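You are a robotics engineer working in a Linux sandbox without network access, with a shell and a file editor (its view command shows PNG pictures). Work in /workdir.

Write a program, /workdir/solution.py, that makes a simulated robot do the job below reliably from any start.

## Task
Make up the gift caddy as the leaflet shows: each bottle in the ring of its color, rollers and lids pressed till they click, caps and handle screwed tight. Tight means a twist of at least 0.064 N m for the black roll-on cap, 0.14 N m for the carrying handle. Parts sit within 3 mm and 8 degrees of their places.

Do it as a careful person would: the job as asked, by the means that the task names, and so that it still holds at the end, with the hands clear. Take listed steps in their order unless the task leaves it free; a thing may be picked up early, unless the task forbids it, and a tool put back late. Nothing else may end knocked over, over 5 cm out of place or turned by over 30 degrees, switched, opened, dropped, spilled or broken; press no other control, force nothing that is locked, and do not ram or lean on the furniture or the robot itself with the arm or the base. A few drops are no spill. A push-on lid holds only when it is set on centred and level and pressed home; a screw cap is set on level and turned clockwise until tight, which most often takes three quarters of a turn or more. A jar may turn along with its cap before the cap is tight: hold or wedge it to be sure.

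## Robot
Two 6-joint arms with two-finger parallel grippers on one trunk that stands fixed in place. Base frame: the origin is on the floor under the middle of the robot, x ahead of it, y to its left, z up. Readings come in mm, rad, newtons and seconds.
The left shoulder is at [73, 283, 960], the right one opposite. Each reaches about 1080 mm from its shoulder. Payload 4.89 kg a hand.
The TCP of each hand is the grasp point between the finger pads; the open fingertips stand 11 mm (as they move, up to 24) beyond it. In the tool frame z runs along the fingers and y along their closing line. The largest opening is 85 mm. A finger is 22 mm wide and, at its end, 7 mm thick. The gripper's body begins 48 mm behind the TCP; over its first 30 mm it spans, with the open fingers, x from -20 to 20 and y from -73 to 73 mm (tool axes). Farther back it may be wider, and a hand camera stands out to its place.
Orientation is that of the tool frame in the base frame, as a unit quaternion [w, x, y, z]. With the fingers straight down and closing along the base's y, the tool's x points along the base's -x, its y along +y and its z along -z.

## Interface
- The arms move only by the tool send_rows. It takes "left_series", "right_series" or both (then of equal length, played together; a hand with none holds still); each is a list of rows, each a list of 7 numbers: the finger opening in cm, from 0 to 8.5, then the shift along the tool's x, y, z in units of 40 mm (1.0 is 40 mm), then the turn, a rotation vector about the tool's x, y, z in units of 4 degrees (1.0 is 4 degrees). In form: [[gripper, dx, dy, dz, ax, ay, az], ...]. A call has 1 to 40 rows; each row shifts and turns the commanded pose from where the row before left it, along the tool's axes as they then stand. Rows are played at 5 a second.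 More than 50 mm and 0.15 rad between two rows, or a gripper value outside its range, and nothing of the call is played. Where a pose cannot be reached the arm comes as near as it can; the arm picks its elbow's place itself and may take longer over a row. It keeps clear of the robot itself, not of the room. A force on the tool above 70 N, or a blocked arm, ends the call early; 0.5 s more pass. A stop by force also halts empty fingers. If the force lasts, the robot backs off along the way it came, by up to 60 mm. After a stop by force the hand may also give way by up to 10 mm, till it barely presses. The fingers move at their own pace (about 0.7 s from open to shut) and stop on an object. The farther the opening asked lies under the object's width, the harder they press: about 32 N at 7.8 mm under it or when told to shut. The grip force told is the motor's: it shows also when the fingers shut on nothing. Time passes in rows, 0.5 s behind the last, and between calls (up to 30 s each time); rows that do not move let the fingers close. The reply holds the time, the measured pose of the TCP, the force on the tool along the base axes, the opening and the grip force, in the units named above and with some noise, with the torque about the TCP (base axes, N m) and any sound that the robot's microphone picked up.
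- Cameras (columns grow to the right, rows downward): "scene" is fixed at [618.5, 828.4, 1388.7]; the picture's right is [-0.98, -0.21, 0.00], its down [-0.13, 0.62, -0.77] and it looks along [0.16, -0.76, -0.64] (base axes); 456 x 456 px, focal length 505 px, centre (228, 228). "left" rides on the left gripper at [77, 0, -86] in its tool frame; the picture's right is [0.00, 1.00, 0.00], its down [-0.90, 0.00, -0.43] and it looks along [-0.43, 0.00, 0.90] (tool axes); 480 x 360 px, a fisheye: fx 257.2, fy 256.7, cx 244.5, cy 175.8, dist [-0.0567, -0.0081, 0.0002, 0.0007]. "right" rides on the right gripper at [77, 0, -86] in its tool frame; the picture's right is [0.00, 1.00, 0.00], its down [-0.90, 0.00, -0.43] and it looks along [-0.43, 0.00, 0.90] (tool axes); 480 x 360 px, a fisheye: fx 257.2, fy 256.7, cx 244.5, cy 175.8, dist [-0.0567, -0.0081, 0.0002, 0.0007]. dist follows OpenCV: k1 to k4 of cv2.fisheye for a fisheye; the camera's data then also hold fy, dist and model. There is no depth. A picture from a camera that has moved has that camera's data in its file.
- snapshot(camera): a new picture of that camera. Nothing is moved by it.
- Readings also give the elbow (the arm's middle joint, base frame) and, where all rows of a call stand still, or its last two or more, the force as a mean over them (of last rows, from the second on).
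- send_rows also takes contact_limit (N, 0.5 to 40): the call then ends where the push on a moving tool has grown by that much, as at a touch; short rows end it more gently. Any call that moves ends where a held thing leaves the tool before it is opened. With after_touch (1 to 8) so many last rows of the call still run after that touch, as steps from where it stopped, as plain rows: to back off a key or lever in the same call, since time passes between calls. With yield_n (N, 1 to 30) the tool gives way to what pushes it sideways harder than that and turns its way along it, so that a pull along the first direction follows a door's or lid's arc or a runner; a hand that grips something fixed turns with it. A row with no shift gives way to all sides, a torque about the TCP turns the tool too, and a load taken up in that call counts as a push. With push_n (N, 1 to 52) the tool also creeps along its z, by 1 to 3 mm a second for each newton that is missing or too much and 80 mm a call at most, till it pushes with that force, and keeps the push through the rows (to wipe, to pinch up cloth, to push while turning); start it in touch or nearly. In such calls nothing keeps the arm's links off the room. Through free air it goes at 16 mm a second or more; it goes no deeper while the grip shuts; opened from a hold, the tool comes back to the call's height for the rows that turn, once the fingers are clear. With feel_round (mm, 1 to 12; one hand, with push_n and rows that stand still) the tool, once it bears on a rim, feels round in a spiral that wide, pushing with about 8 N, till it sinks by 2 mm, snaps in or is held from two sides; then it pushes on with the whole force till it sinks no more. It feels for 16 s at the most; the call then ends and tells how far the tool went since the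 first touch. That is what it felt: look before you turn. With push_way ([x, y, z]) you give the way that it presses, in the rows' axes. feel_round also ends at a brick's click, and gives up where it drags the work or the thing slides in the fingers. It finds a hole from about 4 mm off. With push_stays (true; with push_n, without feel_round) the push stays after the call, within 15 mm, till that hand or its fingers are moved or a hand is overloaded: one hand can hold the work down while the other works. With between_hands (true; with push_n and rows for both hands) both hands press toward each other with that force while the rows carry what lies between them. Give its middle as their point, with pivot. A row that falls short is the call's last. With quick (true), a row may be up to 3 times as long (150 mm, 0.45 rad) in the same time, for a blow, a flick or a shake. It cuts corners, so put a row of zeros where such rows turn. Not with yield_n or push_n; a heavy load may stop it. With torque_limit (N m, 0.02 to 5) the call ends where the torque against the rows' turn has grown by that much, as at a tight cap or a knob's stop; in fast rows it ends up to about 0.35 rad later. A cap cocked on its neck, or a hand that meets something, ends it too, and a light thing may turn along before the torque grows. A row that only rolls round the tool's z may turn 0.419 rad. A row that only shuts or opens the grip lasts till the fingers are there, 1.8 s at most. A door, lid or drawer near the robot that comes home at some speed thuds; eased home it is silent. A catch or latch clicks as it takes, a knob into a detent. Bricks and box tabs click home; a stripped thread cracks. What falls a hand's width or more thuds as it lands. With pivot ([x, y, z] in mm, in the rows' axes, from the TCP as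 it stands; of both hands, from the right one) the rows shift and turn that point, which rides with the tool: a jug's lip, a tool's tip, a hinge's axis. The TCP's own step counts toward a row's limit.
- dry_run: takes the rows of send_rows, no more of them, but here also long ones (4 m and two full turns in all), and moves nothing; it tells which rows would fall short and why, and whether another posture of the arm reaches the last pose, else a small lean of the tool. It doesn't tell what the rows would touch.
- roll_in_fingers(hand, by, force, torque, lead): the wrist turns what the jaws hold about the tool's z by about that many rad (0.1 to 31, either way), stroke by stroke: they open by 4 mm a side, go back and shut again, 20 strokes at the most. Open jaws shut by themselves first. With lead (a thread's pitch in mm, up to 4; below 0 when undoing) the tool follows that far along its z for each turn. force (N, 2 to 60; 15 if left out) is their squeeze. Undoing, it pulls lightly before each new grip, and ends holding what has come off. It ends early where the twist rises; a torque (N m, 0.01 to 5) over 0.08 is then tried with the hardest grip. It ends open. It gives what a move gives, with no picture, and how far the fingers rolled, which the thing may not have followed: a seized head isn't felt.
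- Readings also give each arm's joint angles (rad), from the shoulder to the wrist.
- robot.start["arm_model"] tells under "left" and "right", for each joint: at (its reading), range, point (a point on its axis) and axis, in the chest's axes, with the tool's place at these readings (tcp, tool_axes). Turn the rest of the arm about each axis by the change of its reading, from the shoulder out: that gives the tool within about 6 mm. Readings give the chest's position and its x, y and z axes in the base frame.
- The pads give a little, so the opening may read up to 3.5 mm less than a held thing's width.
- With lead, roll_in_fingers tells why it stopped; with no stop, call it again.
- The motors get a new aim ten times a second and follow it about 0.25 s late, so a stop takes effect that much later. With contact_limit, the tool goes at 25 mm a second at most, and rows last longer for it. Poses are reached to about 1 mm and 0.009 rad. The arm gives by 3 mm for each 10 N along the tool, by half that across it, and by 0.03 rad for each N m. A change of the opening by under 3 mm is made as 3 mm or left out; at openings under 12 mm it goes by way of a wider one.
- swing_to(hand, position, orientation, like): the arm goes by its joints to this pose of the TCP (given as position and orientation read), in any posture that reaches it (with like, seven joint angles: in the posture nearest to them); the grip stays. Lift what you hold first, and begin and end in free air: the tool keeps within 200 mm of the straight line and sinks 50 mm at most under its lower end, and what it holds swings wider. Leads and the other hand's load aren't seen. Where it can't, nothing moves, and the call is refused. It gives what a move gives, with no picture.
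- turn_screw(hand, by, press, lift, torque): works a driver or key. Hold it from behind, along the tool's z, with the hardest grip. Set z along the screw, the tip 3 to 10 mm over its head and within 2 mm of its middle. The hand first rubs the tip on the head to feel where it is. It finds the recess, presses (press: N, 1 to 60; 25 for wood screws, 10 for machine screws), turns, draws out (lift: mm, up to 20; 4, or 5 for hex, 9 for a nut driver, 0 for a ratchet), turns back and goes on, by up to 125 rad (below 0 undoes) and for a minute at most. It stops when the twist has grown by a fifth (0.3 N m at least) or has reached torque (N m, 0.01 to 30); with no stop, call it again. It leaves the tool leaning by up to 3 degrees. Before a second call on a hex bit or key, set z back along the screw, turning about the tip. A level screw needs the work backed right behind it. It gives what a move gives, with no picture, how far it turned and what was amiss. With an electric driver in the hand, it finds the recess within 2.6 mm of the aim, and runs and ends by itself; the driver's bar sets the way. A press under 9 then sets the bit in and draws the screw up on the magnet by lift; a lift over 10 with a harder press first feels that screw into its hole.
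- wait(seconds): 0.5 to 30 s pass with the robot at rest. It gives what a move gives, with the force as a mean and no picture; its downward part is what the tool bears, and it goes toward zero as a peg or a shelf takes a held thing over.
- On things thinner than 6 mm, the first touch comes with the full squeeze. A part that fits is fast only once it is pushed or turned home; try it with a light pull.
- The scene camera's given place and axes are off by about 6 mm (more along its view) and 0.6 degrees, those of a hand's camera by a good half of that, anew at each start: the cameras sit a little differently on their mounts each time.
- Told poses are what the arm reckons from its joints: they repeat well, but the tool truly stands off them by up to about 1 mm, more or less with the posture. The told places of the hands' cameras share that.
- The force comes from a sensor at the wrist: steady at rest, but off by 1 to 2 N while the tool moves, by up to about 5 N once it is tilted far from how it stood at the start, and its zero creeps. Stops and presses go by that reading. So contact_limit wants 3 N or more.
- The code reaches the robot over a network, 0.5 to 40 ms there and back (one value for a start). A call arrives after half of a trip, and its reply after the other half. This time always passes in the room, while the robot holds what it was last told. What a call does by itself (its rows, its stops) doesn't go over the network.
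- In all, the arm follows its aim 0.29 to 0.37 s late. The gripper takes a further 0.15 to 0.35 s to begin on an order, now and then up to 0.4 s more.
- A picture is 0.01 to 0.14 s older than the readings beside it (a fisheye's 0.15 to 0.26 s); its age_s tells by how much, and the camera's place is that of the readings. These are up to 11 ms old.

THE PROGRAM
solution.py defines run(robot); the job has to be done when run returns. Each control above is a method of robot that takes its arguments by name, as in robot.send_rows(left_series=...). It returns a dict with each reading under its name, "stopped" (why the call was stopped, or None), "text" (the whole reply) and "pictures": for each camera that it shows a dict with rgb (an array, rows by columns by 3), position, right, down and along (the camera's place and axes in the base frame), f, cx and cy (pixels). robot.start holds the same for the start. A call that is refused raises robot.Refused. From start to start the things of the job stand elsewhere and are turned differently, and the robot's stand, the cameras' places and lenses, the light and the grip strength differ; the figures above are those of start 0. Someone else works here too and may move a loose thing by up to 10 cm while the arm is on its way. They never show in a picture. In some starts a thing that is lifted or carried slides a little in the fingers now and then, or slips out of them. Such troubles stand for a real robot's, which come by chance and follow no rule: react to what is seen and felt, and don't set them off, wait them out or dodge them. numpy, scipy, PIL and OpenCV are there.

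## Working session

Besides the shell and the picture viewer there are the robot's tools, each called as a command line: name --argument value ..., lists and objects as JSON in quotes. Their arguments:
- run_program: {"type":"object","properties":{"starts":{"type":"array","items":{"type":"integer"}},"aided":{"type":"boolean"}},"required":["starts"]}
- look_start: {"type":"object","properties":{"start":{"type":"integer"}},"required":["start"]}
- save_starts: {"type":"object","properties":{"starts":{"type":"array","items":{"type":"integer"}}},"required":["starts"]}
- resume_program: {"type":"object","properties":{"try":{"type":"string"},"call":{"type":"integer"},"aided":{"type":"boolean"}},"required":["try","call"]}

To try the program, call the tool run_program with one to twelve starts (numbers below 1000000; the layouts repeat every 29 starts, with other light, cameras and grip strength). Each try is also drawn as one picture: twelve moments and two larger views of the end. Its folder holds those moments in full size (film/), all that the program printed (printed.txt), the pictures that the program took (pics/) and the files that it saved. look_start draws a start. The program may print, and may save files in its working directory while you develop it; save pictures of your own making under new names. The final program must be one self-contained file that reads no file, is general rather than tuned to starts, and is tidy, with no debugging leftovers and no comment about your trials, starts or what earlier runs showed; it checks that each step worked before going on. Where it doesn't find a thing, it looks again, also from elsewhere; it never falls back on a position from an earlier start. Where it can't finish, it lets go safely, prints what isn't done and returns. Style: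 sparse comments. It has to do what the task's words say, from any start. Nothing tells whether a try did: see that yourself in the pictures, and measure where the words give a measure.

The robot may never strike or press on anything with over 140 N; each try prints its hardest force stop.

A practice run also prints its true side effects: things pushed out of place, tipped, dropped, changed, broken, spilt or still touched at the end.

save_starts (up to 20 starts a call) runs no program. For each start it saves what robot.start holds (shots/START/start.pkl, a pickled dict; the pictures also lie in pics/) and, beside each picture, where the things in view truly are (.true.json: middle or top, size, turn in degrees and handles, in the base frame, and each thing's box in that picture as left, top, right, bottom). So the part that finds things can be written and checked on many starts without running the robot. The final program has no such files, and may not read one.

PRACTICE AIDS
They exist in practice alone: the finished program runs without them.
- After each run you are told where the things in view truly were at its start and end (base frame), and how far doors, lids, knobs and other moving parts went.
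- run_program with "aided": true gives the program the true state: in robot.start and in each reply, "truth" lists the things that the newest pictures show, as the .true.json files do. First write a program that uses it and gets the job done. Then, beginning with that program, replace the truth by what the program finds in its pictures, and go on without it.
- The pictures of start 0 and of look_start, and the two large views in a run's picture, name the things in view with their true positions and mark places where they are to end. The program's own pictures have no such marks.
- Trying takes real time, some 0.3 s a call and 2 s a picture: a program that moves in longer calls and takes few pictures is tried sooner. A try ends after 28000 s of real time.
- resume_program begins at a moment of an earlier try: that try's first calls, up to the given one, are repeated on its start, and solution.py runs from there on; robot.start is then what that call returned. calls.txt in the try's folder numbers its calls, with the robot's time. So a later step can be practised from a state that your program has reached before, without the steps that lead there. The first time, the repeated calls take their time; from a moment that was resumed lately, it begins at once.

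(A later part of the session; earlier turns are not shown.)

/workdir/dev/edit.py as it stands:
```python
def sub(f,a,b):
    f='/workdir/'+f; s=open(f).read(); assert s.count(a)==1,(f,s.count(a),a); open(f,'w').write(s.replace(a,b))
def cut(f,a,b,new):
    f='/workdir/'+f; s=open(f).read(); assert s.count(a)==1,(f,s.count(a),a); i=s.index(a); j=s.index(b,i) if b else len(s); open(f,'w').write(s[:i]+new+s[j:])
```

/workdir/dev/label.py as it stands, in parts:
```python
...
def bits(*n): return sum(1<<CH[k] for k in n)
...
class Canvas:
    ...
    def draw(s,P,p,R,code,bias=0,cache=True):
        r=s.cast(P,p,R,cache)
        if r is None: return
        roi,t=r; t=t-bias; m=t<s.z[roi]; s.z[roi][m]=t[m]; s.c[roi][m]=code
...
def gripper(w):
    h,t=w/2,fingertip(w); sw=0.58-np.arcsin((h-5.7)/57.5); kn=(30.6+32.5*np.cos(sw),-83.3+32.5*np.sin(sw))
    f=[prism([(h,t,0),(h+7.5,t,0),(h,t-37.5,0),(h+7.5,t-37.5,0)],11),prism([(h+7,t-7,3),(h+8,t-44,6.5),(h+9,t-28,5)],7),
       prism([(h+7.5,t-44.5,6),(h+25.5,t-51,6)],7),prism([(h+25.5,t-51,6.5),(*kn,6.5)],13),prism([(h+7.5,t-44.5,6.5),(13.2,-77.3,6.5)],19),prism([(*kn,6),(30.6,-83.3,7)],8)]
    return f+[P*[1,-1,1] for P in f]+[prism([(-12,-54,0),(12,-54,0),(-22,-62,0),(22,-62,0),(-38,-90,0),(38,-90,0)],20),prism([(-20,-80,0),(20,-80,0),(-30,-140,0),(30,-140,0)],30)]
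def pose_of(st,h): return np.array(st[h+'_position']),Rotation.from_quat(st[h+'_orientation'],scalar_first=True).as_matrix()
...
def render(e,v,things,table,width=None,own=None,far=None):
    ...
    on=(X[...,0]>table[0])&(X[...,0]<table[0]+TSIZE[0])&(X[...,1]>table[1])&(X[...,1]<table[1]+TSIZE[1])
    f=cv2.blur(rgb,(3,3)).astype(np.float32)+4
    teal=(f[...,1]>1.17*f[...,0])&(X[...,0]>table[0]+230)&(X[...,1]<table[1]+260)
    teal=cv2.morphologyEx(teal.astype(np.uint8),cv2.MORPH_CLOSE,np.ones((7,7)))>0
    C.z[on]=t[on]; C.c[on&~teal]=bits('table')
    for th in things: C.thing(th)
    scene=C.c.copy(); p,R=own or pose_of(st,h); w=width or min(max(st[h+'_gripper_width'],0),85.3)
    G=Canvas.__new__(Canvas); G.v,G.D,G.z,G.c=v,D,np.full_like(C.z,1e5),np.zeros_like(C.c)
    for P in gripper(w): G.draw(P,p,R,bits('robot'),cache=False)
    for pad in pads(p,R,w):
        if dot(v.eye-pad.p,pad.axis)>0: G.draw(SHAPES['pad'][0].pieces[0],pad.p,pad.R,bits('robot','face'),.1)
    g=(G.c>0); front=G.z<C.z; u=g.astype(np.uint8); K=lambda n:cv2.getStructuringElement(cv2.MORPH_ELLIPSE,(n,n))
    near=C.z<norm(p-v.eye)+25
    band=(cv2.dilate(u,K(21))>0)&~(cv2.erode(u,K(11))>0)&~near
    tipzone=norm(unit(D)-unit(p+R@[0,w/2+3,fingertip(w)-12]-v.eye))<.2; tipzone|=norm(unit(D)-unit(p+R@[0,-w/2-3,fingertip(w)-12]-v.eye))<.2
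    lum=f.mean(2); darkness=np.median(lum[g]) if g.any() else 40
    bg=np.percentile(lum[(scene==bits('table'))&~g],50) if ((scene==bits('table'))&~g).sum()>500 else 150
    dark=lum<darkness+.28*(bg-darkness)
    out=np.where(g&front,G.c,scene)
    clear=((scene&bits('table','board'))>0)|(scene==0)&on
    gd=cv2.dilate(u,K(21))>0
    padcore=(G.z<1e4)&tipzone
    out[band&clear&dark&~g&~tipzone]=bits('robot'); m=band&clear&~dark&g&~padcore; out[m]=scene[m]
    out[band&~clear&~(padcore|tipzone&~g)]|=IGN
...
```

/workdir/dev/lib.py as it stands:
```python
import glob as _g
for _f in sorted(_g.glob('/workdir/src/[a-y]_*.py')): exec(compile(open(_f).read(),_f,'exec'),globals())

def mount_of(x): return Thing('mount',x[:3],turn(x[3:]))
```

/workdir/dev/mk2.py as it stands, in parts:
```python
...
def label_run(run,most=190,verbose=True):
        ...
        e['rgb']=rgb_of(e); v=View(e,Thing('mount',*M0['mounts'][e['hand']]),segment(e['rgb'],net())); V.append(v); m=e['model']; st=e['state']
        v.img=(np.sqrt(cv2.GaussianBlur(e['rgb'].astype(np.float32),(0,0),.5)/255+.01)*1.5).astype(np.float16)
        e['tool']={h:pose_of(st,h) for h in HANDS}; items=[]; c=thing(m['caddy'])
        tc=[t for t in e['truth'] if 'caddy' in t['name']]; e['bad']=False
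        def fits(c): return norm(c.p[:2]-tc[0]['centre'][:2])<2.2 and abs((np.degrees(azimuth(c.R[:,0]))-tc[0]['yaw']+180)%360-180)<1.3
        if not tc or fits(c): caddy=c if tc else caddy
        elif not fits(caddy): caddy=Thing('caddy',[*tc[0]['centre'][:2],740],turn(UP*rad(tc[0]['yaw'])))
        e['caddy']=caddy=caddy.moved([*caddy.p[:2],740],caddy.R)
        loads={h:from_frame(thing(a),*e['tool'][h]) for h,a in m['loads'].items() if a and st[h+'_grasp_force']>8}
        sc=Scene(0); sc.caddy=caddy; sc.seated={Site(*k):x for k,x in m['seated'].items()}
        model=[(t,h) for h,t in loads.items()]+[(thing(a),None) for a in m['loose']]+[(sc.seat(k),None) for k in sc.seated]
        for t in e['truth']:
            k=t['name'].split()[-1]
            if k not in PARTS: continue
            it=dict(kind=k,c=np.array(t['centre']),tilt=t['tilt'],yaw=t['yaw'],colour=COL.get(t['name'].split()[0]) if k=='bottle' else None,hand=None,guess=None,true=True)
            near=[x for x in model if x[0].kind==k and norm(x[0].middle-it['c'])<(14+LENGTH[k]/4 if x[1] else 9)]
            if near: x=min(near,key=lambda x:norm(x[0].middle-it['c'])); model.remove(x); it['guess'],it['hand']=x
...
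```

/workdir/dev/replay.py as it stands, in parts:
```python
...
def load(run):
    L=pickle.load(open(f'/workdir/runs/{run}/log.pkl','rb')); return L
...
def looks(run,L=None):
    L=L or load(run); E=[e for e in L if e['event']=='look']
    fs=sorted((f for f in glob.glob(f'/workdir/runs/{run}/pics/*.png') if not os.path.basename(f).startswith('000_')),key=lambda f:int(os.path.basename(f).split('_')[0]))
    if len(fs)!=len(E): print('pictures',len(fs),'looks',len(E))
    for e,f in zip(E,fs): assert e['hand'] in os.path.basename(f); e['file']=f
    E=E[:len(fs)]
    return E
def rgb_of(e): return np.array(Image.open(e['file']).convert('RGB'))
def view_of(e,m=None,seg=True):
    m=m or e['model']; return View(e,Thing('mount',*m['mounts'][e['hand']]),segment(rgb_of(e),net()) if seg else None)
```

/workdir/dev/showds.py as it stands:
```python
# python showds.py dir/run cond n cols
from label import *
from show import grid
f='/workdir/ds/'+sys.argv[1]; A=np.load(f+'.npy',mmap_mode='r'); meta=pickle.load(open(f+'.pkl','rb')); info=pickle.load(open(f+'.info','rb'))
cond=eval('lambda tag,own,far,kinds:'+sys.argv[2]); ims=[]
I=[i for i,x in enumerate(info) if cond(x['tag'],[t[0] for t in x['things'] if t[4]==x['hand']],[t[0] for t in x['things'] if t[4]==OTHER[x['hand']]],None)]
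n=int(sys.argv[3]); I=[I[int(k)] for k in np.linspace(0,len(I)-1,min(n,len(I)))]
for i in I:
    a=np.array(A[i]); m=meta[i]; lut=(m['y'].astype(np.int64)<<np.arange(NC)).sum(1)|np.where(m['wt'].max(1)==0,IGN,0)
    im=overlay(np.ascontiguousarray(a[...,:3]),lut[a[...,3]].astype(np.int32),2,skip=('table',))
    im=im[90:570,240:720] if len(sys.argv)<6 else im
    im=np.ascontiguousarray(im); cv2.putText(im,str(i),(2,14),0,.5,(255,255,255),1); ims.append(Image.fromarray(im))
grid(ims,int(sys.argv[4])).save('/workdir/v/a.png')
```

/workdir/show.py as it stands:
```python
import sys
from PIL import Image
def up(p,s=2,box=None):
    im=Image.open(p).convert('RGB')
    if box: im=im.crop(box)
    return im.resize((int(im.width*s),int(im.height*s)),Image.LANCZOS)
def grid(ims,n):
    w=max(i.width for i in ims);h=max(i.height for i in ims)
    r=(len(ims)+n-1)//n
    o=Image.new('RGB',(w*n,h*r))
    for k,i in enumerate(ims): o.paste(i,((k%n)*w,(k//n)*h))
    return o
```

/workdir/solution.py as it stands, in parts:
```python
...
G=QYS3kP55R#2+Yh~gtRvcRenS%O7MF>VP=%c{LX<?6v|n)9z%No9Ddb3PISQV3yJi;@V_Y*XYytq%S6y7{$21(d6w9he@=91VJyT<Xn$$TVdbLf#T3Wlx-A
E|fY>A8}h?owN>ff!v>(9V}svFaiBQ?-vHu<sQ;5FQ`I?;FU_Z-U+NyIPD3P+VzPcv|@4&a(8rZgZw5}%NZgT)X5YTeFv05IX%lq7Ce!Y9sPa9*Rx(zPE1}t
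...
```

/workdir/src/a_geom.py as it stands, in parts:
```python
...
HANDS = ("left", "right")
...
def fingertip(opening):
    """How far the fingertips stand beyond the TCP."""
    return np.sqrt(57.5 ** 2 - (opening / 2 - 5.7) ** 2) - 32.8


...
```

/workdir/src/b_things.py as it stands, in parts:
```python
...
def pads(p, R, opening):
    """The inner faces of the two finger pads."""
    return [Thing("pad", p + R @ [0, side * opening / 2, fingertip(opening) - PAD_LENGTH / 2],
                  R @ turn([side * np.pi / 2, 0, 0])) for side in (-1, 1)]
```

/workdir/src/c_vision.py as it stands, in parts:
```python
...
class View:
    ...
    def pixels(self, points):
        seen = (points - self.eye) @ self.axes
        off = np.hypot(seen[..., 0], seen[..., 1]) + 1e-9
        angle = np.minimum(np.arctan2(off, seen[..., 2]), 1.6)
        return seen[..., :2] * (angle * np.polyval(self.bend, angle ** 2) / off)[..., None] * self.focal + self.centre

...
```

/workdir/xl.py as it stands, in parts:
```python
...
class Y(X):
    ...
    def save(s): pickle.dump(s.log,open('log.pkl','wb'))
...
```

```bash
cd /workdir && sed -n 331,630p src/g_job.py; cat dev/harness.py
```

```text
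                best = onward + stance.cost, pose, stance
        if not best:
            raise Trouble(f"there is no place for the {part.kind}")
        _, pose, stance = best
        p, R = stance.p, stance.R
        self.travel(hand, p + UP * HOVER, R, then=[(p, R), (p - R[:, 2] * STANDOFF, R)])
        if not hand.move(p + UP * 3, R, step=3, rest=2, contact_limit=6):
            free = hand.push()
            while hand.push() < free + 1 and hand.p[2] > p[2] - 4:
                hand.move(hand.p - UP * 1.5, rest=3)
        self.scene.loose[pose.moved(pose.p - UP, pose.R)] = 1.0
        self.let_go(hand, stance.opening)

    def gauge(self, hand, site, views):
        """Measures the load against its seat in the views of both hands. Returns the seat's x and y."""
        scene = self.scene
        if not scene.track_caddy(views):
            raise CaddyMoved
        self.read_load(hand, views[0])
        part, host = hand.carried(), site._replace(kind=SEATS[site.kind].host)
        views[1].mount = views[1].mount.moved(views[1].mount.p, views[1].mount.R)
        priors = {part: held_slack(hand.R), scene.caddy: slack((2, 2, 0.1), 1e-4, 0.02), views[1].mount: slack(0.4, 0.001)}
        if host.kind:
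            below = scene.seat(host)
            priors[below] = slack((0.3, 0.3, 0.05), 1e-3)
        adjust(priors, [(thing, view) for thing in priors if thing.kind != "mount" for view in views], (5, 4, 3, 2, 2))
        if agreement(part, views) > 0.5:
            hand.take(part)
        if host.kind and agreement(below, views) > 0.5:
            offset = scene.caddy.local(below.p)[:2] - site.at
            scene.seated[host][:2] = site.at + offset / max(1, norm(offset) / 0.7)
        return scene.seat(host if host.kind else site).p * [1, 1, 0]

    def probe(self, hand, p, R, depth):
        """Lowers the load from just over its seat. If it meets a rim, it comes back up."""
        hand.move(p, R, rest=2)
        free = hand.push()
        if not hand.move(p - UP * 4.5, R, step=1.5, rest=3, contact_limit=22) and hand.push() < free + 2.5:
            hand.move(p - UP * depth, R, step=2, rest=2, contact_limit=7)
            if hand.measured()[0][2] < p[2] - depth + 3:
                return True
        hand.move(p, R, step=5)
        return False

    def insert(self, hand, site, stance):
        """Sets the load into its seat while the other hand watches, and lets go."""
        scene, seat, watcher = self.scene, SEATS[site.kind], self.other(hand)

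        def over(height):
            return self.aim(hand, target + UP * (scene.caddy.p[2] + height), UP, stance.R)

        target = scene.seat(site).p * [1, 1, 0]
        way = [over(seat.mouth + 25), over(seat.release), (stance.p - stance.R[:, 2] * STANDOFF, stance.R)]
        bearing = azimuth(stance.p + stance.R @ CAMERA_AT - target)
        look = (scene.seat(site, seat.mouth).p, sights(30, *bearing + rad([70, -70, 115, -115])), (160, 190, 230))
        self.travel(hand, *way[0], then=way[1:])
        self.look_at(watcher, *look, others=hand.body(*way), floor=TABLE + 45)
        for height in (seat.mouth + 5, seat.mouth + 2):
            target = self.gauge(hand, site, [hand.look(), watcher.look()])
            p, R = over(height)
            if norm(p - hand.p) > 45 or hand.arm.joints(p, R)[1] < 0:
                raise Trouble(f"the {site.kind} has shifted in the fingers")
            if norm((p - hand.p)[:2]) > 3:
                hand.settle(p + UP * (hand.p - p)[2], R)
            hand.settle(p, R)
        hand.misses += 1
        clicks = self.link.clicks
        if not any(self.probe(hand, p + aside, R, seat.mouth + 2 - seat.release) for aside in PROBES):
            raise Trouble(f"the {site.kind} does not find its seat")
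        scene.seated[site] = np.r_[scene.caddy.local(target)[:2], min(seat.release - 0.5, seat.home + 6)]
        self.turned[site] = 0.0
        self.let_go(hand, stance.opening)
        if self.link.clicks > clicks:
            self.clicked.add(site)
        self.confirm(site, [hand.look(), watcher.look()], seat.release - 1)

    def confirm(self, site, views, height):
        """Makes sure that a part sits on its site, with its foot at about the given height."""
        scene, views = self.scene, list(views)
        for last in (False, True):
            scene.track_caddy(views)
            due = scene.seat(site, height)
            seen = fit(scene.seat(site, height), views, slack(1, 0.03), (8, 6, 4, 3, 2))
            off = seen.middle - due.middle
            if agreement(seen, views) > 0.45 and norm(off[:2]) < 2.5 and abs(off[2]) < 3 and seen.axis[2] > 0.99:
                return
            for hand in self.hands * (not last):
                views.append(self.look_at(hand, due.middle, sights(40, *np.arange(12) * np.pi / 6), (170, 200, 240), views))
        del scene.seated[site]
        self.done.discard(site)
        self.clicked.discard(site)
        scene.refresh(views, due.middle, 200)
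        raise Trouble(f"the {title(site)} does not sit in its place")

    def bring(self, site):
        hand = next((hand for hand in self.hands if hand.load), None) or self.fetch(site)
        if not self.suits(hand.load, site):
            return self.put_down(hand, None)
        stance = self.seat_station(hand, site, self.scene.solids(), [grasp_of(hand.load, hand.width)]).stance(0)
        if stance and hand.misses < 2:
            self.insert(hand, site, stance)
        else:
            self.put_down(hand, site)

    def press(self, site):
        """Presses a part home with the shut fingertips, step by step, till it clicks."""
        part, solids = self.scene.seat(site, SEATS[site.kind].home), self.scene.solids(site)
        plans = [(plan.cost + 0.002 * norm(hand.p - part.p), plan.stances[0], hand) for hand in self.hands
                 if (plan := best_plan(Station(hand.arm, part, solids, presses(site.kind))))]
        if not plans:
            raise Trouble(f"no hand can press the {site.kind}")
        _, (_, p, R, _), hand = min(plans, key=lambda option: option[0])
        self.travel(hand, p + UP * 30, R, 0, [(p, R)])
        hand.settle(p + UP * 16, R)
        free, clicks, force = hand.push(), self.link.clicks, 0
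        if hand.move(p + UP * 4.5, R, step=2.5, rest=3, contact_limit=5) or hand.push() > free + 3:
            self.withdraw(hand)
            self.confirm(site, [hand.look()], SEATS[site.kind].home)
            raise Trouble(f"the {site.kind} stands too high")
        while force < (20 if site in self.clicked else 48):
            hand.move(hand.p - UP * (3 if force < 35 else 1.5), rest=3)
            force = hand.push() - free
            if self.link.clicks > clicks:
                self.clicked.add(site)
            if hand.measured()[0][2] < p[2] - 4:
                break
        low = hand.measured()[0][2] - p[2]
        hand.move(p + UP * 30, R, step=10, rest=2)
        hand.sync()
        if abs(low) > 3 or site not in self.clicked:
            self.confirm(site, [hand.look()], SEATS[site.kind].home)
            raise Trouble(f"the {site.kind} has not clicked")
        self.scene.seated[site][2] = SEATS[site.kind].home
        self.done.add(site)

    def screw_plan(self, site):
        """The hand and strokes for screwing, and for a cap the stance in which the other hand holds the bottle."""
        scene, best, limit = self.scene, None, np.inf
        bottle = site._replace(kind="bottle")
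        for hand in self.hands:
            holder = self.other(hand)
            stances = holds(holder.arm, scene.seat(bottle), scene.solids(bottle)) if site.kind == "cap" else [None]
            bodies = (hold and holder.body((hold.p, hold.R), opening=hold.opening) for hold in stances)
            for count, (hold, plan) in enumerate(zip(stances, strokes(hand.arm, scene.seat(site), scene.solids(site), bodies))):
                if (cost := plan.cost + (hold.cost if hold else 0)) < limit:
                    best, limit = (hand, plan, hold), cost
                if limit < 2 + count / 15:
                    break
        if not best:
            raise Trouble(f"no hand can turn the {site.kind}")
        return best

    def approach(self, hand, p, R, opening, way):
        """Brings the open fingers round something in the caddy, allowing for what their own camera sees."""
        local = self.scene.caddy.local(p)
        self.travel(hand, p - way, R, opening, [(p, R)])
        if not self.scene.track_caddy([hand.look()]):
            raise CaddyMoved
        p = self.scene.caddy.at(local)
        hand.settle(p - way * 0.8, R)
        if hand.move(p, R, step=4, rest=2, contact_limit=5):
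            raise Trouble("the fingers met something in the caddy")

    def screw(self, site):
        """Screws a part down stroke by stroke, till the twist shows that it is tight."""
        scene, thread = self.scene, THREADS[site.kind]
        hand, plan, hold = self.screw_plan(site)
        holder, width = self.other(hand), plan.grasp.width

        def pose(angle, sink=0.0):
            spin = turn(UP * angle)
            return scene.seat(site).p + spin @ plan.grasp.p - UP * sink, spin @ plan.grasp.R

        def stroke():
            hand.grip(width - SQUEEZE)
            if not hand.holds():
                raise Trouble(f"the fingers missed the {site.kind}")
            zero, angle = hand.reading("torque")[2], plan.first
            while angle > plan.last + 0.01:
                rows = 6 if self.turned[site] + plan.first - angle < thread.least else 2
                angles = np.maximum(angle - np.arange(1, rows + 1) * np.pi / 24, plan.last)
                hand.play([*map(pose, angles, thread.bearing + (plan.first - angles) * thread.pitch / (2 * np.pi))])
                angle = angles[-1]
                if hand.reading("torque")[2] - zero > thread.tight:
                    hand.play([(hand.p, hand.R)])
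                    if hand.reading("torque")[2] - zero > thread.tight:
                        return angle, True
            return angle, False

        try:
            if hold:
                self.travel(holder, hold.p - hold.R[:, 2] * STANDOFF, hold.R, hold.opening, [(hold.p, hold.R)])
                self.approach(holder, hold.p, hold.R, hold.opening, hold.R[:, 2] * STANDOFF)
                holder.busy = True
                holder.grip(hold.opening - STROKE_PLAY - SQUEEZE)
                if not holder.holds():
                    raise Trouble("the fingers missed the bottle")
            elif gap(hand.body(*map(pose, np.linspace(plan.first, plan.last, 12))), holder.body()) < TRAVEL_ROOM:
                self.park(holder)
            self.approach(hand, *pose(plan.first), width + STROKE_PLAY, -UP * HOVER)
            tight = False
            while not tight and self.turned[site] < thread.most:
                angle, tight = stroke()
                self.turned[site] += plan.first - angle
                hand.grip(width + STROKE_PLAY)
                sunk = scene.seated[site][2] - (plan.first - angle) * thread.pitch / (2 * np.pi)
                scene.seated[site][2] = max(sunk, SEATS[site.kind].home)
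                if not tight:
                    hand.play([*map(pose, np.linspace(angle, plan.first, 2 + int((plan.first - angle) / 0.3)))], quick=True)
                    hand.sync()
                    hand.settle(*pose(plan.first))
        finally:
            for each, opening in ((hand, width + STROKE_PLAY), (holder, hold and hold.opening)):
                if opening and each.holds():
                    each.grip(opening)
            holder.busy = False
        hand.move(hand.p + UP * HOVER, step=10, rest=2)
        hand.sync()
        if hold:
            self.let_go(holder, hold.opening)
        else:
            self.look_at(holder, scene.seat(site).middle, sights(30, *np.arange(12) * np.pi / 6), (190, 230),
                         others=hand.body())
        self.confirm(site, [hand.look(), holder.look()], SEATS[site.kind].home)
        if not tight:
            self.turned[site] = thread.most / 2
            raise Trouble(f"the {site.kind} does not get tight")
        self.done.add(site)

    def advance(self, site):
        if site not in self.scene.seated:
            self.bring(site)
        elif site.kind in PRESSED:
            self.press(site)
        elif site.kind in THREADS:
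            self.screw(site)
        else:
            self.done.add(site)

    def recover(self, trouble):
        print(f"{trouble}; trying again")
        for hand in self.hands:
            with suppress(Trouble):
                self.withdraw(hand)
        if isinstance(trouble, CaddyMoved):
            with suppress(Trouble):
                self.regain_caddy()

    def next_site(self, kind):
        """Of the open sites of a kind, one that is begun, or else the one that has been tried least."""
        sites = [site for i, site in enumerate(SITES) if site.kind == kind and site not in self.done
                 and self.steps[site] < STEPS and all(other in self.done for other in SITES[:i] if other.at == site.at)]
        begun = [site for site in sites if site in self.scene.seated
                 or any(hand.load and self.suits(hand.load, site) for hand in self.hands)]
        return min(begun or sites, key=lambda site: self.steps[site] // 3, default=None)

    def work(self):
        for attempt in range(3):
            try:
                self.survey(attempt * 0.7)
                break
            except Trouble as trouble:
                self.recover(trouble)
        else:
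            return
        for kind in PARTS:
            while site := self.next_site(kind):
                self.steps[site] += 1
                try:
                    self.advance(site)
                except Trouble as trouble:
                    self.recover(trouble)

    def finish(self):
        """Puts down what is still held, takes the hands clear and tells what is not done."""
        for hand in self.hands:
            with suppress(Trouble):
                if hand.load:
                    self.put_down(hand, None)
        for hand in self.hands:
            with suppress(Trouble):
                self.park_all(hand, self.other(hand))
        missing = [title(site) for site in SITES if site not in self.done]
        print("Not done: " + ", ".join(missing) if missing else "The caddy is made up.")


def run(robot):
    job = Job(robot)
    try:
        job.work()
    finally:
        job.finish()
# ---- development harness
import pickle,time,traceback,sys
BLIND=False; UPTO=None
OUT=open('log.txt','w'); LOG=[]; JOB=[None]; T0=time.time()
def say(*a): print('%6.1f'%JOB[0].link.readings['t'],*[np.round(x,2).tolist() if isinstance(x,(np.ndarray,np.floating)) else x for x in a],flush=True,file=OUT)
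_uid=itertools.count()
def dumpthing(t):
    if t is None: return None
    if not hasattr(t,'uid'): t.uid=next(_uid)
    return (t.kind,t.p.copy(),t.R.copy(),t.colour,t.uid)
def model():
    j=JOB[0]; s=j.scene
    return dict(caddy=dumpthing(s.caddy),boards=[*map(dumpthing,s.boards)],leaflet=dumpthing(s.leaflet),loose=[*map(dumpthing,s.loose)],seated={tuple(k):v.copy() for k,v in s.seated.items()},
        loads={h.name:dumpthing(h.load) for h in j.hands},mounts={h.name:(h.mount.p.copy(),h.mount.R.copy()) for h in j.hands},done=[tuple(k) for k in j.done],bounds=s.bounds,bare=s.bare)
def event(what,**k): LOG.append(dict(event=what,t=JOB[0].link.readings['t'],model=model(),state={k:v for k,v in JOB[0].link.readings.items() if k not in('pictures','text','truth')},**k))
def _look(self):
    st={k:v for k,v in self.link.readings.items() if k not in('pictures','text','truth')}
    r=self.link.call('snapshot',camera=self.name); pic=r['pictures'][self.name]; d=dict(pic); d.pop('rgb')
    tag=[f.name for f in traceback.extract_stack()[:-1] if f.name in('survey','find','fetch','pick','insert','confirm','press','screw','regain_caddy','put_down','audit')]
    LOG.append(dict(d,event='look',hand=self.name,tag=tag[-1] if tag else '',n=r.get('taken'),t=st['t'],state=st,model=model(),truth=r.get('truth')))
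    return self.view(pic)
Hand.look=_look
def wrap(cls,name,before=None,after=None):
    old=getattr(cls,name)
    def new(self,*a,**k):
        b=before(self,*a,**k) if before else None
        r=old(self,*a,**k)
        if after: after(self,b,r,*a,**k)
        return r
    setattr(cls,name,new)
def lean_of(R): return round(float(np.degrees(np.arccos(np.clip(-R[2,2],-1,1)))))
wrap(Job,'advance',lambda s,site:say('--',title(site),site.at,'real %.0f cpu %.0f'%(time.time()-T0,time.process_time())))
wrap(Job,'pick',lambda s,h,part,p,R,w:(say('pick',h.name,part.kind,np.round(part.middle,1),part.axis,'lean',lean_of(R),'open',h.opening),event('pick',hand=h.name,part=dumpthing(part))),lambda s,b,r,h,*a:say(' got',h.width))
wrap(Job,'let_go',lambda s,h,o:event('let_go',hand=h.name))
wrap(Job,'put_down',None,lambda s,b,r,h,site:say('put down',np.round(list(s.scene.loose)[-1].middle),list(s.scene.loose)[-1].axis))
wrap(Job,'recover',lambda s,t:(say('TROUBLE',t),event('trouble',text=str(t))))
_print=print
def print(*a,**k):
    if 'file' in k or 'trying again' not in str(a[0]): _print(*a,**k)
wrap(Job,'survey',None,lambda s,b,r,*a:(say('survey',s.scene.caddy.p,{k:sum(p.kind==k for p in s.scene.loose) for k in PARTS},[(b.kind,np.round(b.p[:2])) for b in s.scene.boards],s.scene.leaflet and np.round(s.scene.leaflet.p),'wall',s.scene.bounds['p'][2,1]+s.scene.bounds['half'][2,1],s.scene.bounds['p'][1,0]-s.scene.bounds['half'][1,0],[h.mount.p.round(1) for h in s.hands]),event('survey')))
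wrap(Job,'read_load',lambda s,h,v:h.load,lambda s,b,r,h,v:(say(' load dp',h.load.p-b.p,'da %.1f'%np.degrees(np.arccos(np.clip(h.load.axis@b.axis,-1,1))),'agree %.2f'%agreement(h.carried(),[v])),event('read_load',hand=h.name)))
wrap(Job,'gauge',lambda s,h,site,v:(h.load,s.scene.seat(site).p),lambda s,b,r,h,site,v:(say(' gauge dp',h.load.p-b[0].p,'target',(r-b[1])[:2],'agree',np.array([agreement(t,[u]) for t in(h.carried(),s.scene.caddy) for u in v])),event('gauge',hand=h.name,site=tuple(site),wmount=(v[1].mount.p,v[1].mount.R))))
_call=Link.call
def call(self,control,**k):
    r=_call(self,control,**k); self.n=getattr(self,'n',0)+1
    if control!='snapshot':
        h=[h for h in HANDS if h+'_series' in k][0]; f=sys._getframe(1); names=[]
        while f: names.append(f.f_code.co_name); f=f.f_back
        fine=any(n in names for n in('press','stroke')) and 'travel' not in names and 'settle' not in names and (abs(r[h+'_torque'][2])>.07 or 'press' in names) or names[2] in('probe','put_down') and 'travel' not in names
        if r['stopped'] or r.get('heard') or fine: say('   #%d'%self.n,names[2],h[0],r[h+'_position'],'F',r.get(h+'_mean force',r[h+'_force']),'Tz',r[h+'_torque'][2],'w',r[h+'_gripper_width'],r.get('heard') or '',(r['stopped'] or '')[:70])
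    return r
Link.call=call
def run(robot):
    if BLIND:
        Job.read_load=lambda s,h,v:event('read_load',hand=h.name); Job.confirm=lambda s,*a:None
        def gauge(s,h,site,v):
            s.scene.track_caddy(v); event('gauge',hand=h.name,site=tuple(site)); return s.scene.seat(site).p*[1,1,0]
        Job.gauge=gauge
    job=JOB[0]=Job(robot)
    if UPTO:
        old=job.next_site; job.next_site=lambda kind:old(kind) if kind in UPTO else None
    try:
        try: job.work()
        except Exception: traceback.print_exc(file=sys.stdout)
        job.finish()
    finally:
        _print([e['text'] for e in LOG if e['event']=='trouble'][:6].__repr__()[:300]); event('end'); pickle.dump(LOG,open('log.pkl','wb')); say('real %.0f cpu %.0f'%(time.time()-T0,time.process_time()))
```

```bash
cd /workdir/dev && export OPENBLAS_NUM_THREADS=1 && pkill -f mk2.py; python - <<'E'
from edit import *
sub('dev/label.py',"""    for P in gripper(w): G.draw(P,p,R,bits('robot'),cache=False)
    for pad in pads(p,R,w):""","""    GP=gripper(w)
    for P in (GP[0],GP[6]): G.draw(P,p,R,bits('robot'),cache=False)
    padpix=(G.c>0).astype(np.uint8)
    for P in GP: G.draw(P,p,R,bits('robot'),cache=False)
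    for pad in pads(p,R,w):""")
sub('dev/label.py',"""    lum=f.mean(2);""","""    tipzone&=cv2.dilate(padpix,K(7))>0
    lum=f.mean(2);""")
E
python mk2.py b 024_start90 && python showds.py b/024_start90 "far" 8 4
```

```text
024_start90 190 pictures; shift rms [0.2  0.3  0.37] off 1 held b0.41 b0.53 b0.53 b0.36 b0.50 r0.45 r0.51 r0.41 r0.31 r0.29 r0.40 c0.46 c0.57 c0.57 c0.62 p0.63 p0.68 p0.57 l0.61 l0.60 l0.56 d0.50 h0.38 h0.50
67s/workdir/dev/mk2.py:96: RuntimeWarning: overflow encountered in cast
  v.depth=C.z.astype(np.float16); C.c[:]=0
```

View /workdir/v/a.png

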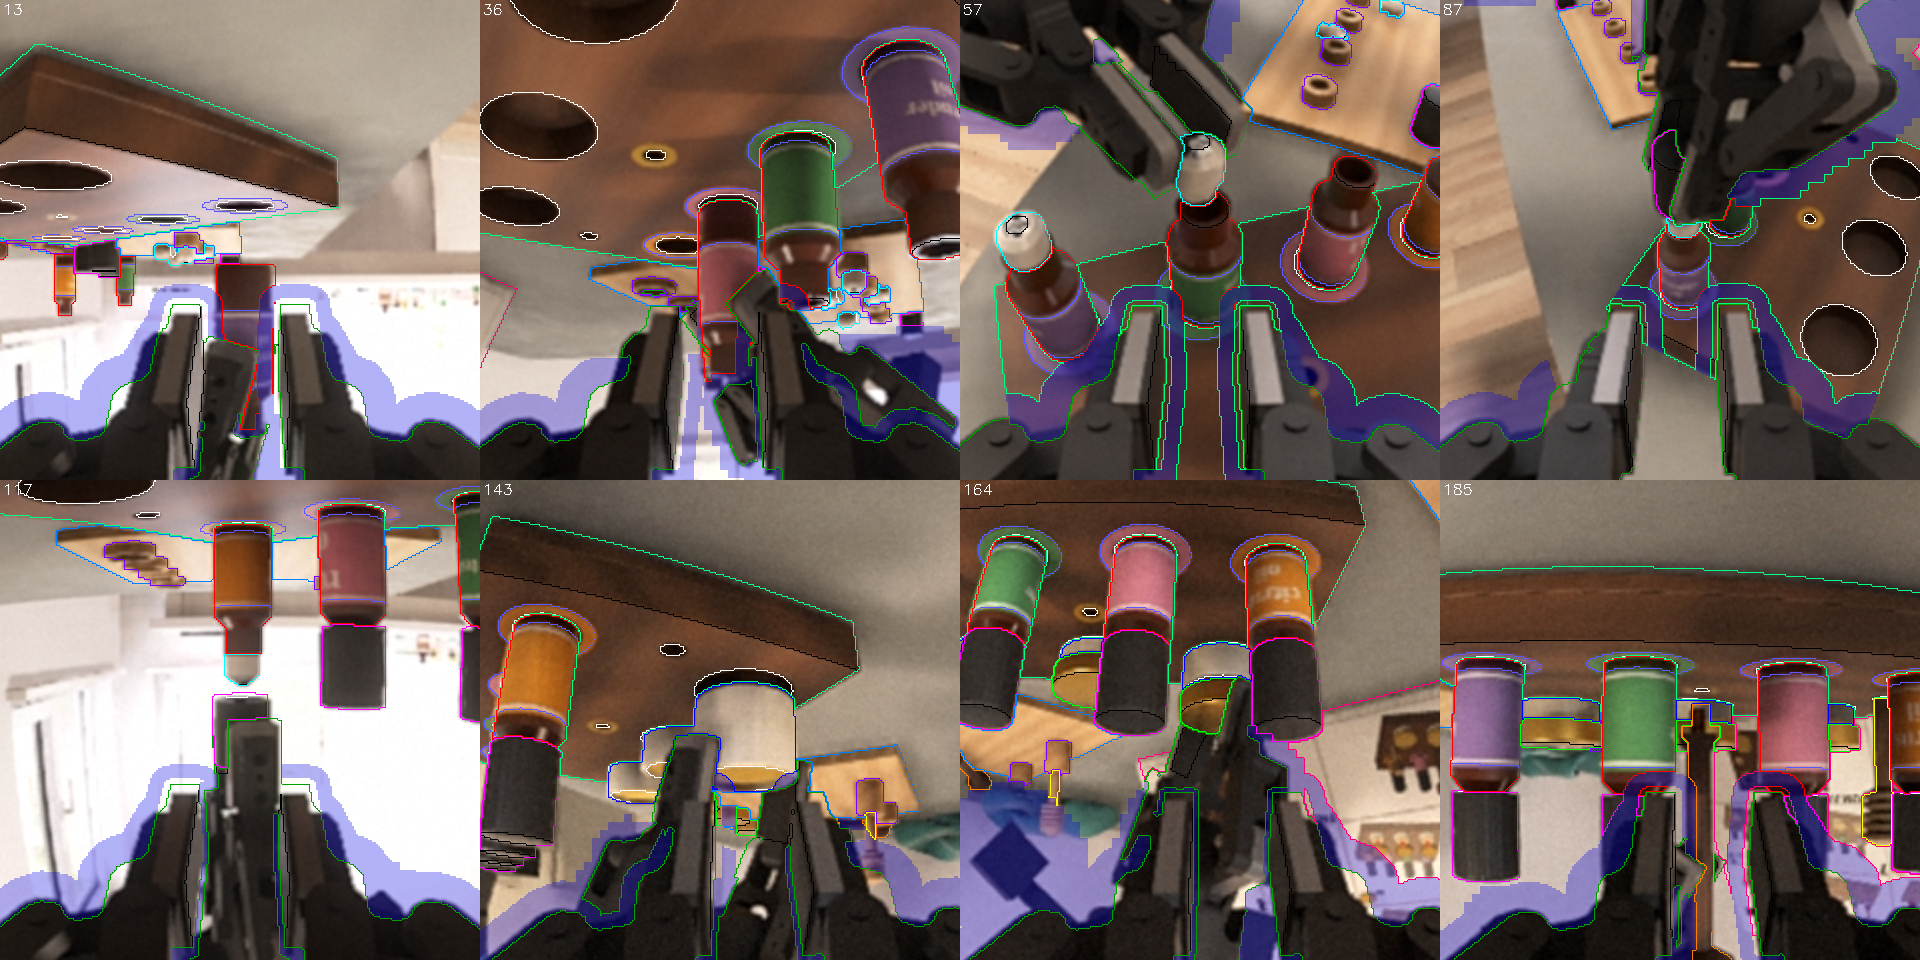

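```bash
cd /workdir/dev && export OPENBLAS_NUM_THREADS=1 && cat refine.py replay.py && for r in 89 90 91 92 93 94 95 96 97 98 100; do grep -h "survey" ../runs/024_start$r/log.txt | head -1 | sed 's/.*wall//' ; done
```

```text
from review import *
import lib
def pedges(thing,view,reach,raw=False):
    steps=np.arange(-reach-1,reach+1.01,.5); rows=[]
    for k,part in enumerate(SHAPES[thing.kind]):
        if part.channel=='colour' and thing.kind=='bottle' or k and thing.kind=='roller': continue
        P,N=outline(thing,part,view.eye) if shows(part,thing.p,thing.R,view.eye) else ((),())
        if not len(P): continue
        px=norm(P-view.eye)*PIXEL; uv=view.pixels(P[:,None]+(N*px[:,None])[:,None]*steps[:,None]).astype(np.float32)
        I=cv2.remap(view.img,uv,None,cv2.INTER_CUBIC,borderMode=cv2.BORDER_REPLICATE); g=norm(I[:,2:]-I[:,:-2]); c=steps[1:-1]
        pk=(g[:,1:-1]>=g[:,2:])&(g[:,1:-1]>g[:,:-2]); sc=pk*g[:,1:-1]*np.exp(-.5*(c[1:-1]/reach)**2); j=sc.argmax(1)+1; i=np.arange(len(P))
        den=g[i,j-1]-2*g[i,j]+g[i,j+1]; miss=c[j]+.25*np.clip((g[i,j-1]-g[i,j+1])/np.minimum(den,-1e-6),-1,1)
        u=np.rint(view.pixels(P)).astype(int); ins=(u[:,0]>3)&(u[:,0]<476)&(u[:,1]>3)&(u[:,1]<356); u=np.clip(u,0,[479,359])
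        vis=ins&(view.depth[u[:,1],u[:,0]]>norm(P-view.eye)-2.2*RADIUS.get(thing.kind,10)-3)&~view.robot[u[:,1],u[:,0]]
        rows.append((P,N,miss,px,pk.any(1)*vis*np.clip(g[i,j]/.12,0,1)**2*(1 if k==0 else .5),np.zeros(len(P),bool))+((np.full(len(P),k),vis) if raw else ()))
    if raw: return [np.concatenate(a) for a in zip(*rows)] if rows else None
    return Edges(*map(np.concatenate,zip(*rows))) if rows else None
def attach(E,V,T):
    for e,v in zip(E,V):
        v.img=np.sqrt(cv2.GaussianBlur(e['rgb'].astype(np.float32),(0,0),.5)/255+.01)*1.5
        C=Canvas(v)
        for t in T:
            for P in SHAPES[t.kind][0].pieces: C.draw(P,t.p,t.R,1)
        v.depth=C.z.copy(); C.c[:]=0; st=e['state']; h=e['hand']; p,R=pose_of(st,h)
        for P in gripper(min(max(st[h+'_gripper_width'],0),85.3)): C.draw(P,p,R,2,cache=False)
        v.robot=cv2.dilate((C.c==2).astype(np.uint8),np.ones((13,13)))>0
def near_views(t,V,n=12):
    ok=[v for v in V if (abs(v.pixels(t.middle)-[240,180])<[215,165]).all() and dot(unit(t.middle-v.eye),v.axes[:,2])>.5]
    return sorted(ok,key=lambda v:norm(v.eye-t.middle))[:n]
def pfit(t,vs,prior=LOOSE,reaches=(5,4,3,3,2,2,1.5,1.5)):
    old=lib.edges; lib.edges=pedges
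    try: return fit(t,vs,prior,reaches)
    finally: lib.edges=old
def pscore(t,vs):
    a=b=0
    for v in vs:
        r=pedges(t,v,2,True)
        if r: a+=(r[4]/(1+(r[2]/.7)**2)).sum(); b+=(r[7]*np.where(r[6]==0,1,.5)).sum()
    return a/(b+10)
def tilt(t): return np.degrees(np.arccos(np.clip(t.axis[2],-1,1)))
def dump(out): return [(t.kind,t.p,t.R,t.colour) for t in out]
def cand(k,c,a): return Thing(k,np.array(c)-np.array(a)*LENGTH[k]/2,upright(np.array(a,float)))
if __name__=='__main__':
  for s in map(int,sys.argv[1:]):
    E,V,F,T=load_fit(s); attach(E,V,[t for t,i in zip(T,F['src']) if i>0 or t.kind!='cap']); txt=[]
    for i,(t,src) in enumerate(zip(T,F['src'])):
        if t.kind not in PARTS: continue
        vs=near_views(t,V); m=t.middle
        if t.kind=='cap' and src<0:
            C=[t]+[cand('cap',[*m[:2],z],UP) for z in(755.5,765.5)]+[cand('cap',[*m[:2],753],heading(np.float64(h))) for h in np.arange(12)*np.pi/6]
            t=max((pfit(u,vs,slack((8,8,3),.15),(7,6,5,4,3,2,2,1.5)) for u in C),key=lambda u:pscore(u,vs)); T[i]=pfit(t,vs)
            if tilt(T[i])<6: T[i]=pfit(cand('cap',T[i].middle,UP),vs,slack(5,1e-4))
        elif src<0:
            pfit(t,vs,slack(3,.1))
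            if tilt(t)<3.5: T[i]=pfit(cand(t.kind,t.middle,UP),vs,slack(5,1e-4))
        else:
            pfit(t,vs,slack(.1,.001 if tilt(t)<2 else .02))
        t=T[i]; sc=pscore(t,vs)
        if src<0 or sc<.3: txt.append(f'{t.kind}{i} z{t.middle[2]:.1f} t{tilt(t):.0f} s{sc:.2f}')
    print(s,'; '.join(txt),flush=True); F['things']=dump(T); pickle.dump(F,open(f'fits/{s}.pkl','wb'))
from lib import *
import pickle,json,glob,os
from PIL import Image
NET=[None]
def net(path='/workdir/dev/net2.pkl'):
    if NET[0] is None: NET[0]=pickle.load(open(path,'rb'))
    return NET[0]
START=pickle.load(open(sorted(glob.glob('/workdir/shots/*/start.pkl'))[0],'rb'))
def load(run):
    L=pickle.load(open(f'/workdir/runs/{run}/log.pkl','rb')); return L
def thing(a): return a and Thing(*a[:4])
class FakeRobot:
    class Refused(Exception): pass
    def __init__(s,state): s.start=dict(START); s.start.update(state)
def job_at(e):
    global unpack,WEIGHTS
    import lib; lib.WEIGHTS=''; lib.unpack=lambda t:net()
    j=Job(FakeRobot(e['state'])); m=e['model']; s=j.scene
    s.caddy=thing(m['caddy']); s.boards=[*map(thing,m['boards'])]; s.leaflet=thing(m['leaflet']); s.loose={thing(a):1. for a in m['loose']}
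    s.seated={Site(*k):v.copy() for k,v in m['seated'].items()}; s.bounds=m['bounds']; j.done={Site(*k) for k in m['done']}
    s.bare=m.get('bare')
    for h in j.hands: h.load=thing(m['loads'][h.name]); h.mount.p,h.mount.R=m['mounts'][h.name]
    return j
def looks(run,L=None):
    L=L or load(run); E=[e for e in L if e['event']=='look']
    fs=sorted((f for f in glob.glob(f'/workdir/runs/{run}/pics/*.png') if not os.path.basename(f).startswith('000_')),key=lambda f:int(os.path.basename(f).split('_')[0]))
    if len(fs)!=len(E): print('pictures',len(fs),'looks',len(E))
    for e,f in zip(E,fs): assert e['hand'] in os.path.basename(f); e['file']=f
    E=E[:len(fs)]
    return E
def rgb_of(e): return np.array(Image.open(e['file']).convert('RGB'))
def view_of(e,m=None,seg=True):
    m=m or e['model']; return View(e,Thing('mount',*m['mounts'][e['hand']]),segment(rgb_of(e),net()) if seg else None)
 -635.0 640.0 [array([ 1.5, -0.6, -3.6]), array([-1.6,  0.6, -4. ])]
 -585.0 590.0 [array([-5.7,  0.2, -1.8]), array([ 2.5,  0.3, -1.3])]
 -635.0 590.0 [array([ 1.8,  2.6, -1.9]), array([-0.1,  1.7, -1.6])]
 -685.0 590.0 [array([ 0.6, -1.4, -4.2]), array([-1. ,  1.2,  0.9])]
 -635.0 640.0 [array([-0.9,  0.7, -3.2]), array([-0.7, -2.6, -4.7])]
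 -585.0 590.0 [array([-2.8,  1.9,  2.8]), array([-2.1, -0.8,  1.5])]
 -635.0 640.0 [array([1.2, 2.7, 3.9]), array([0.2, 1.3, 3.1])]
 -635.0 590.0 [array([-1.5, -2.6,  3.6]), array([-0.5,  0.8,  4.7])]
 -585.0 590.0 [array([-0.8, -3.3, -3.1]), array([-1.6,  2.1, -8.4])]
 -585.0 590.0 [array([-1.1, -0.3, -2.3]), array([ 0.2, -4.1,  8.4])]
 -585.0 590.0 [array([-0.4, -1.8,  6.3]), array([ 2. , -2.7,  6.5])]
```

```bash
cd /workdir/dev && export OPENBLAS_NUM_THREADS=1 && cat > tips.py <<'E'
from refine import *
from replay import load,looks,rgb_of,view_of
from show import grid
ims=[]
for s in sys.argv[1:]:
    run='024_start'+s; L=load(run); E=looks(run,L); M=[e for e in L if e['event']=='survey'][0]['model']
    for h in HANDS:
        c=[e for e in E if e['hand']==h and e['tag']=='survey'][3]
        v=view_of(c,M,False); rgb=rgb_of(c); w=c['state'][h+'_gripper_width']; p,R=pose_of(c['state'],h)
        uv=v.pixels(p+R@[0,0,fingertip(w)]).astype(int); k=6; x0,y0=uv[0]-40,uv[1]-25
        im=cv2.resize(rgb[y0:y0+80,x0:x0+80],None,fx=k,fy=k,interpolation=cv2.INTER_CUBIC); im=(np.sqrt(im/255)*255).astype(np.uint8)
        for sd in(-1,1):
            t=fingertip(w); a=w/2*sd; b=(w/2+7.5)*sd
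            for poly in([(11,a,t),(-11,a,t),(-11,a,t-37.5),(11,a,t-37.5)],[(11,a,t),(11,b,t),(11,b,t-37.5),(11,a,t-37.5)]):
                q=(v.pixels(p+np.array(poly)@R.T)-[x0,y0]+.5)*k-.5; cv2.polylines(im,[np.rint(q).astype(np.int32)],True,(255,0,0),1)
        cv2.putText(im,'%s %s %.1f'%(s,h,w),(2,16),0,.6,(0,0,255),2); ims.append(Image.fromarray(im))
grid(ims,4).save('/workdir/v/a.png')
E
python tips.py 90 91 98 100
```

```text
(no output)
```

View /workdir/v/a.png

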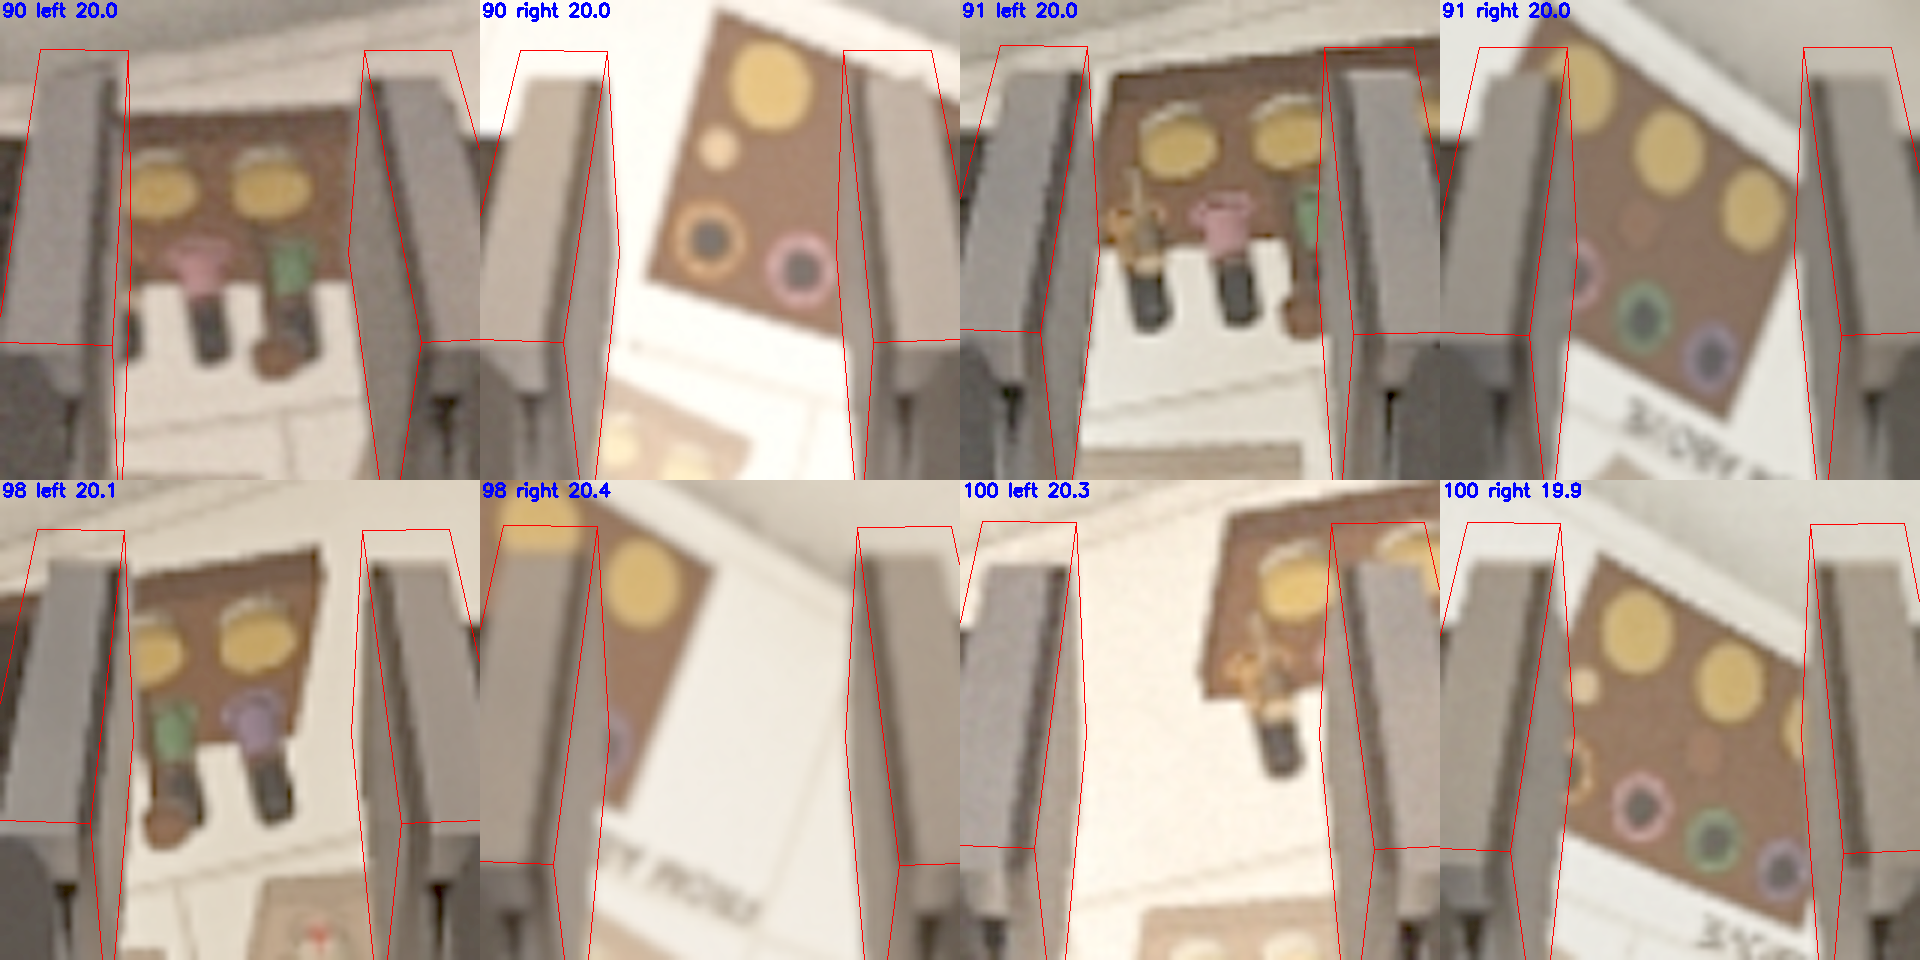

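```bash
cd /workdir/dev && export OPENBLAS_NUM_THREADS=1 && cat > tips.py <<'E'
from refine import *
from replay import load,looks,rgb_of,view_of
from show import grid
import json
ims=[]
for s in sys.argv[1:]:
    run='024_start'+s; L=load(run); E=looks(run,L); M=[e for e in L if e['event']=='survey'][0]['model']
    for h in HANDS[1:]:
        C=[e for e in E if e['hand']==h]; W=np.array([e['state'][h+'_gripper_width'] for e in C]); pick=[C[abs(W-w).argmin()] for w in (0,14,20,24,31,36,42,47,54,67)]
        j=json.load(open(f'/workdir/runs/{run}/pics/000_{h}.json')); 
        for c in pick:
          v=view_of(c,M,False); rgb=rgb_of(c); w=c['state'][h+'_gripper_width']; p,R=pose_of(c['state'],h)
          uv=v.pixels(p+R@[0,w/2,fingertip(w)]).astype(int); k=5; x0,y0=uv[0]-25,uv[1]-25
          im=cv2.resize(rgb[y0:y0+90,x0:x0+76],None,fx=k,fy=k,interpolation=cv2.INTER_CUBIC); im=(np.sqrt(im/255)*255).astype(np.uint8)
          for sd in(-1,1):
            t=fingertip(w); a=w/2*sd; b=(w/2+7.5)*sd
            for poly in([(11,a,t),(-11,a,t),(-11,a,t-37.5),(11,a,t-37.5)],[(11,a,t),(11,b,t),(11,b,t-37.5),(11,a,t-37.5)]):
                q=(v.pixels(p+np.array(poly)@R.T)-[x0,y0]+.5)*k-.5; cv2.polylines(im,[np.rint(q).astype(np.int32)],True,(255,0,0),1)
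          cv2.putText(im,'%s %s %.1f F%.0f lean%.0f'%(s,h,w,c['state'][h+'_grasp_force'],np.degrees(np.arccos(-R[2,2]))),(2,16),0,.6,(0,0,255),2); ims.append(Image.fromarray(im))
grid(ims,5).save('/workdir/v/a.png')
E
python tips.py 100; cat ../runs/024_start100/pics/000_right.json
```

```text
{"position": [459.5, -163.3, 1078.8], "right": [-0.0, 1.0, 0.0003], "down": [0.9017, -0.0002, 0.4323], "along": [0.4323, 0.0003, -0.9017], "f": 257.2, "cx": 244.5, "cy": 175.8, "fy": 256.7, "dist": [-0.0567, -0.0081, 0.0002, 0.0007], "model": "fisheye", "age_s": 0.191}
```

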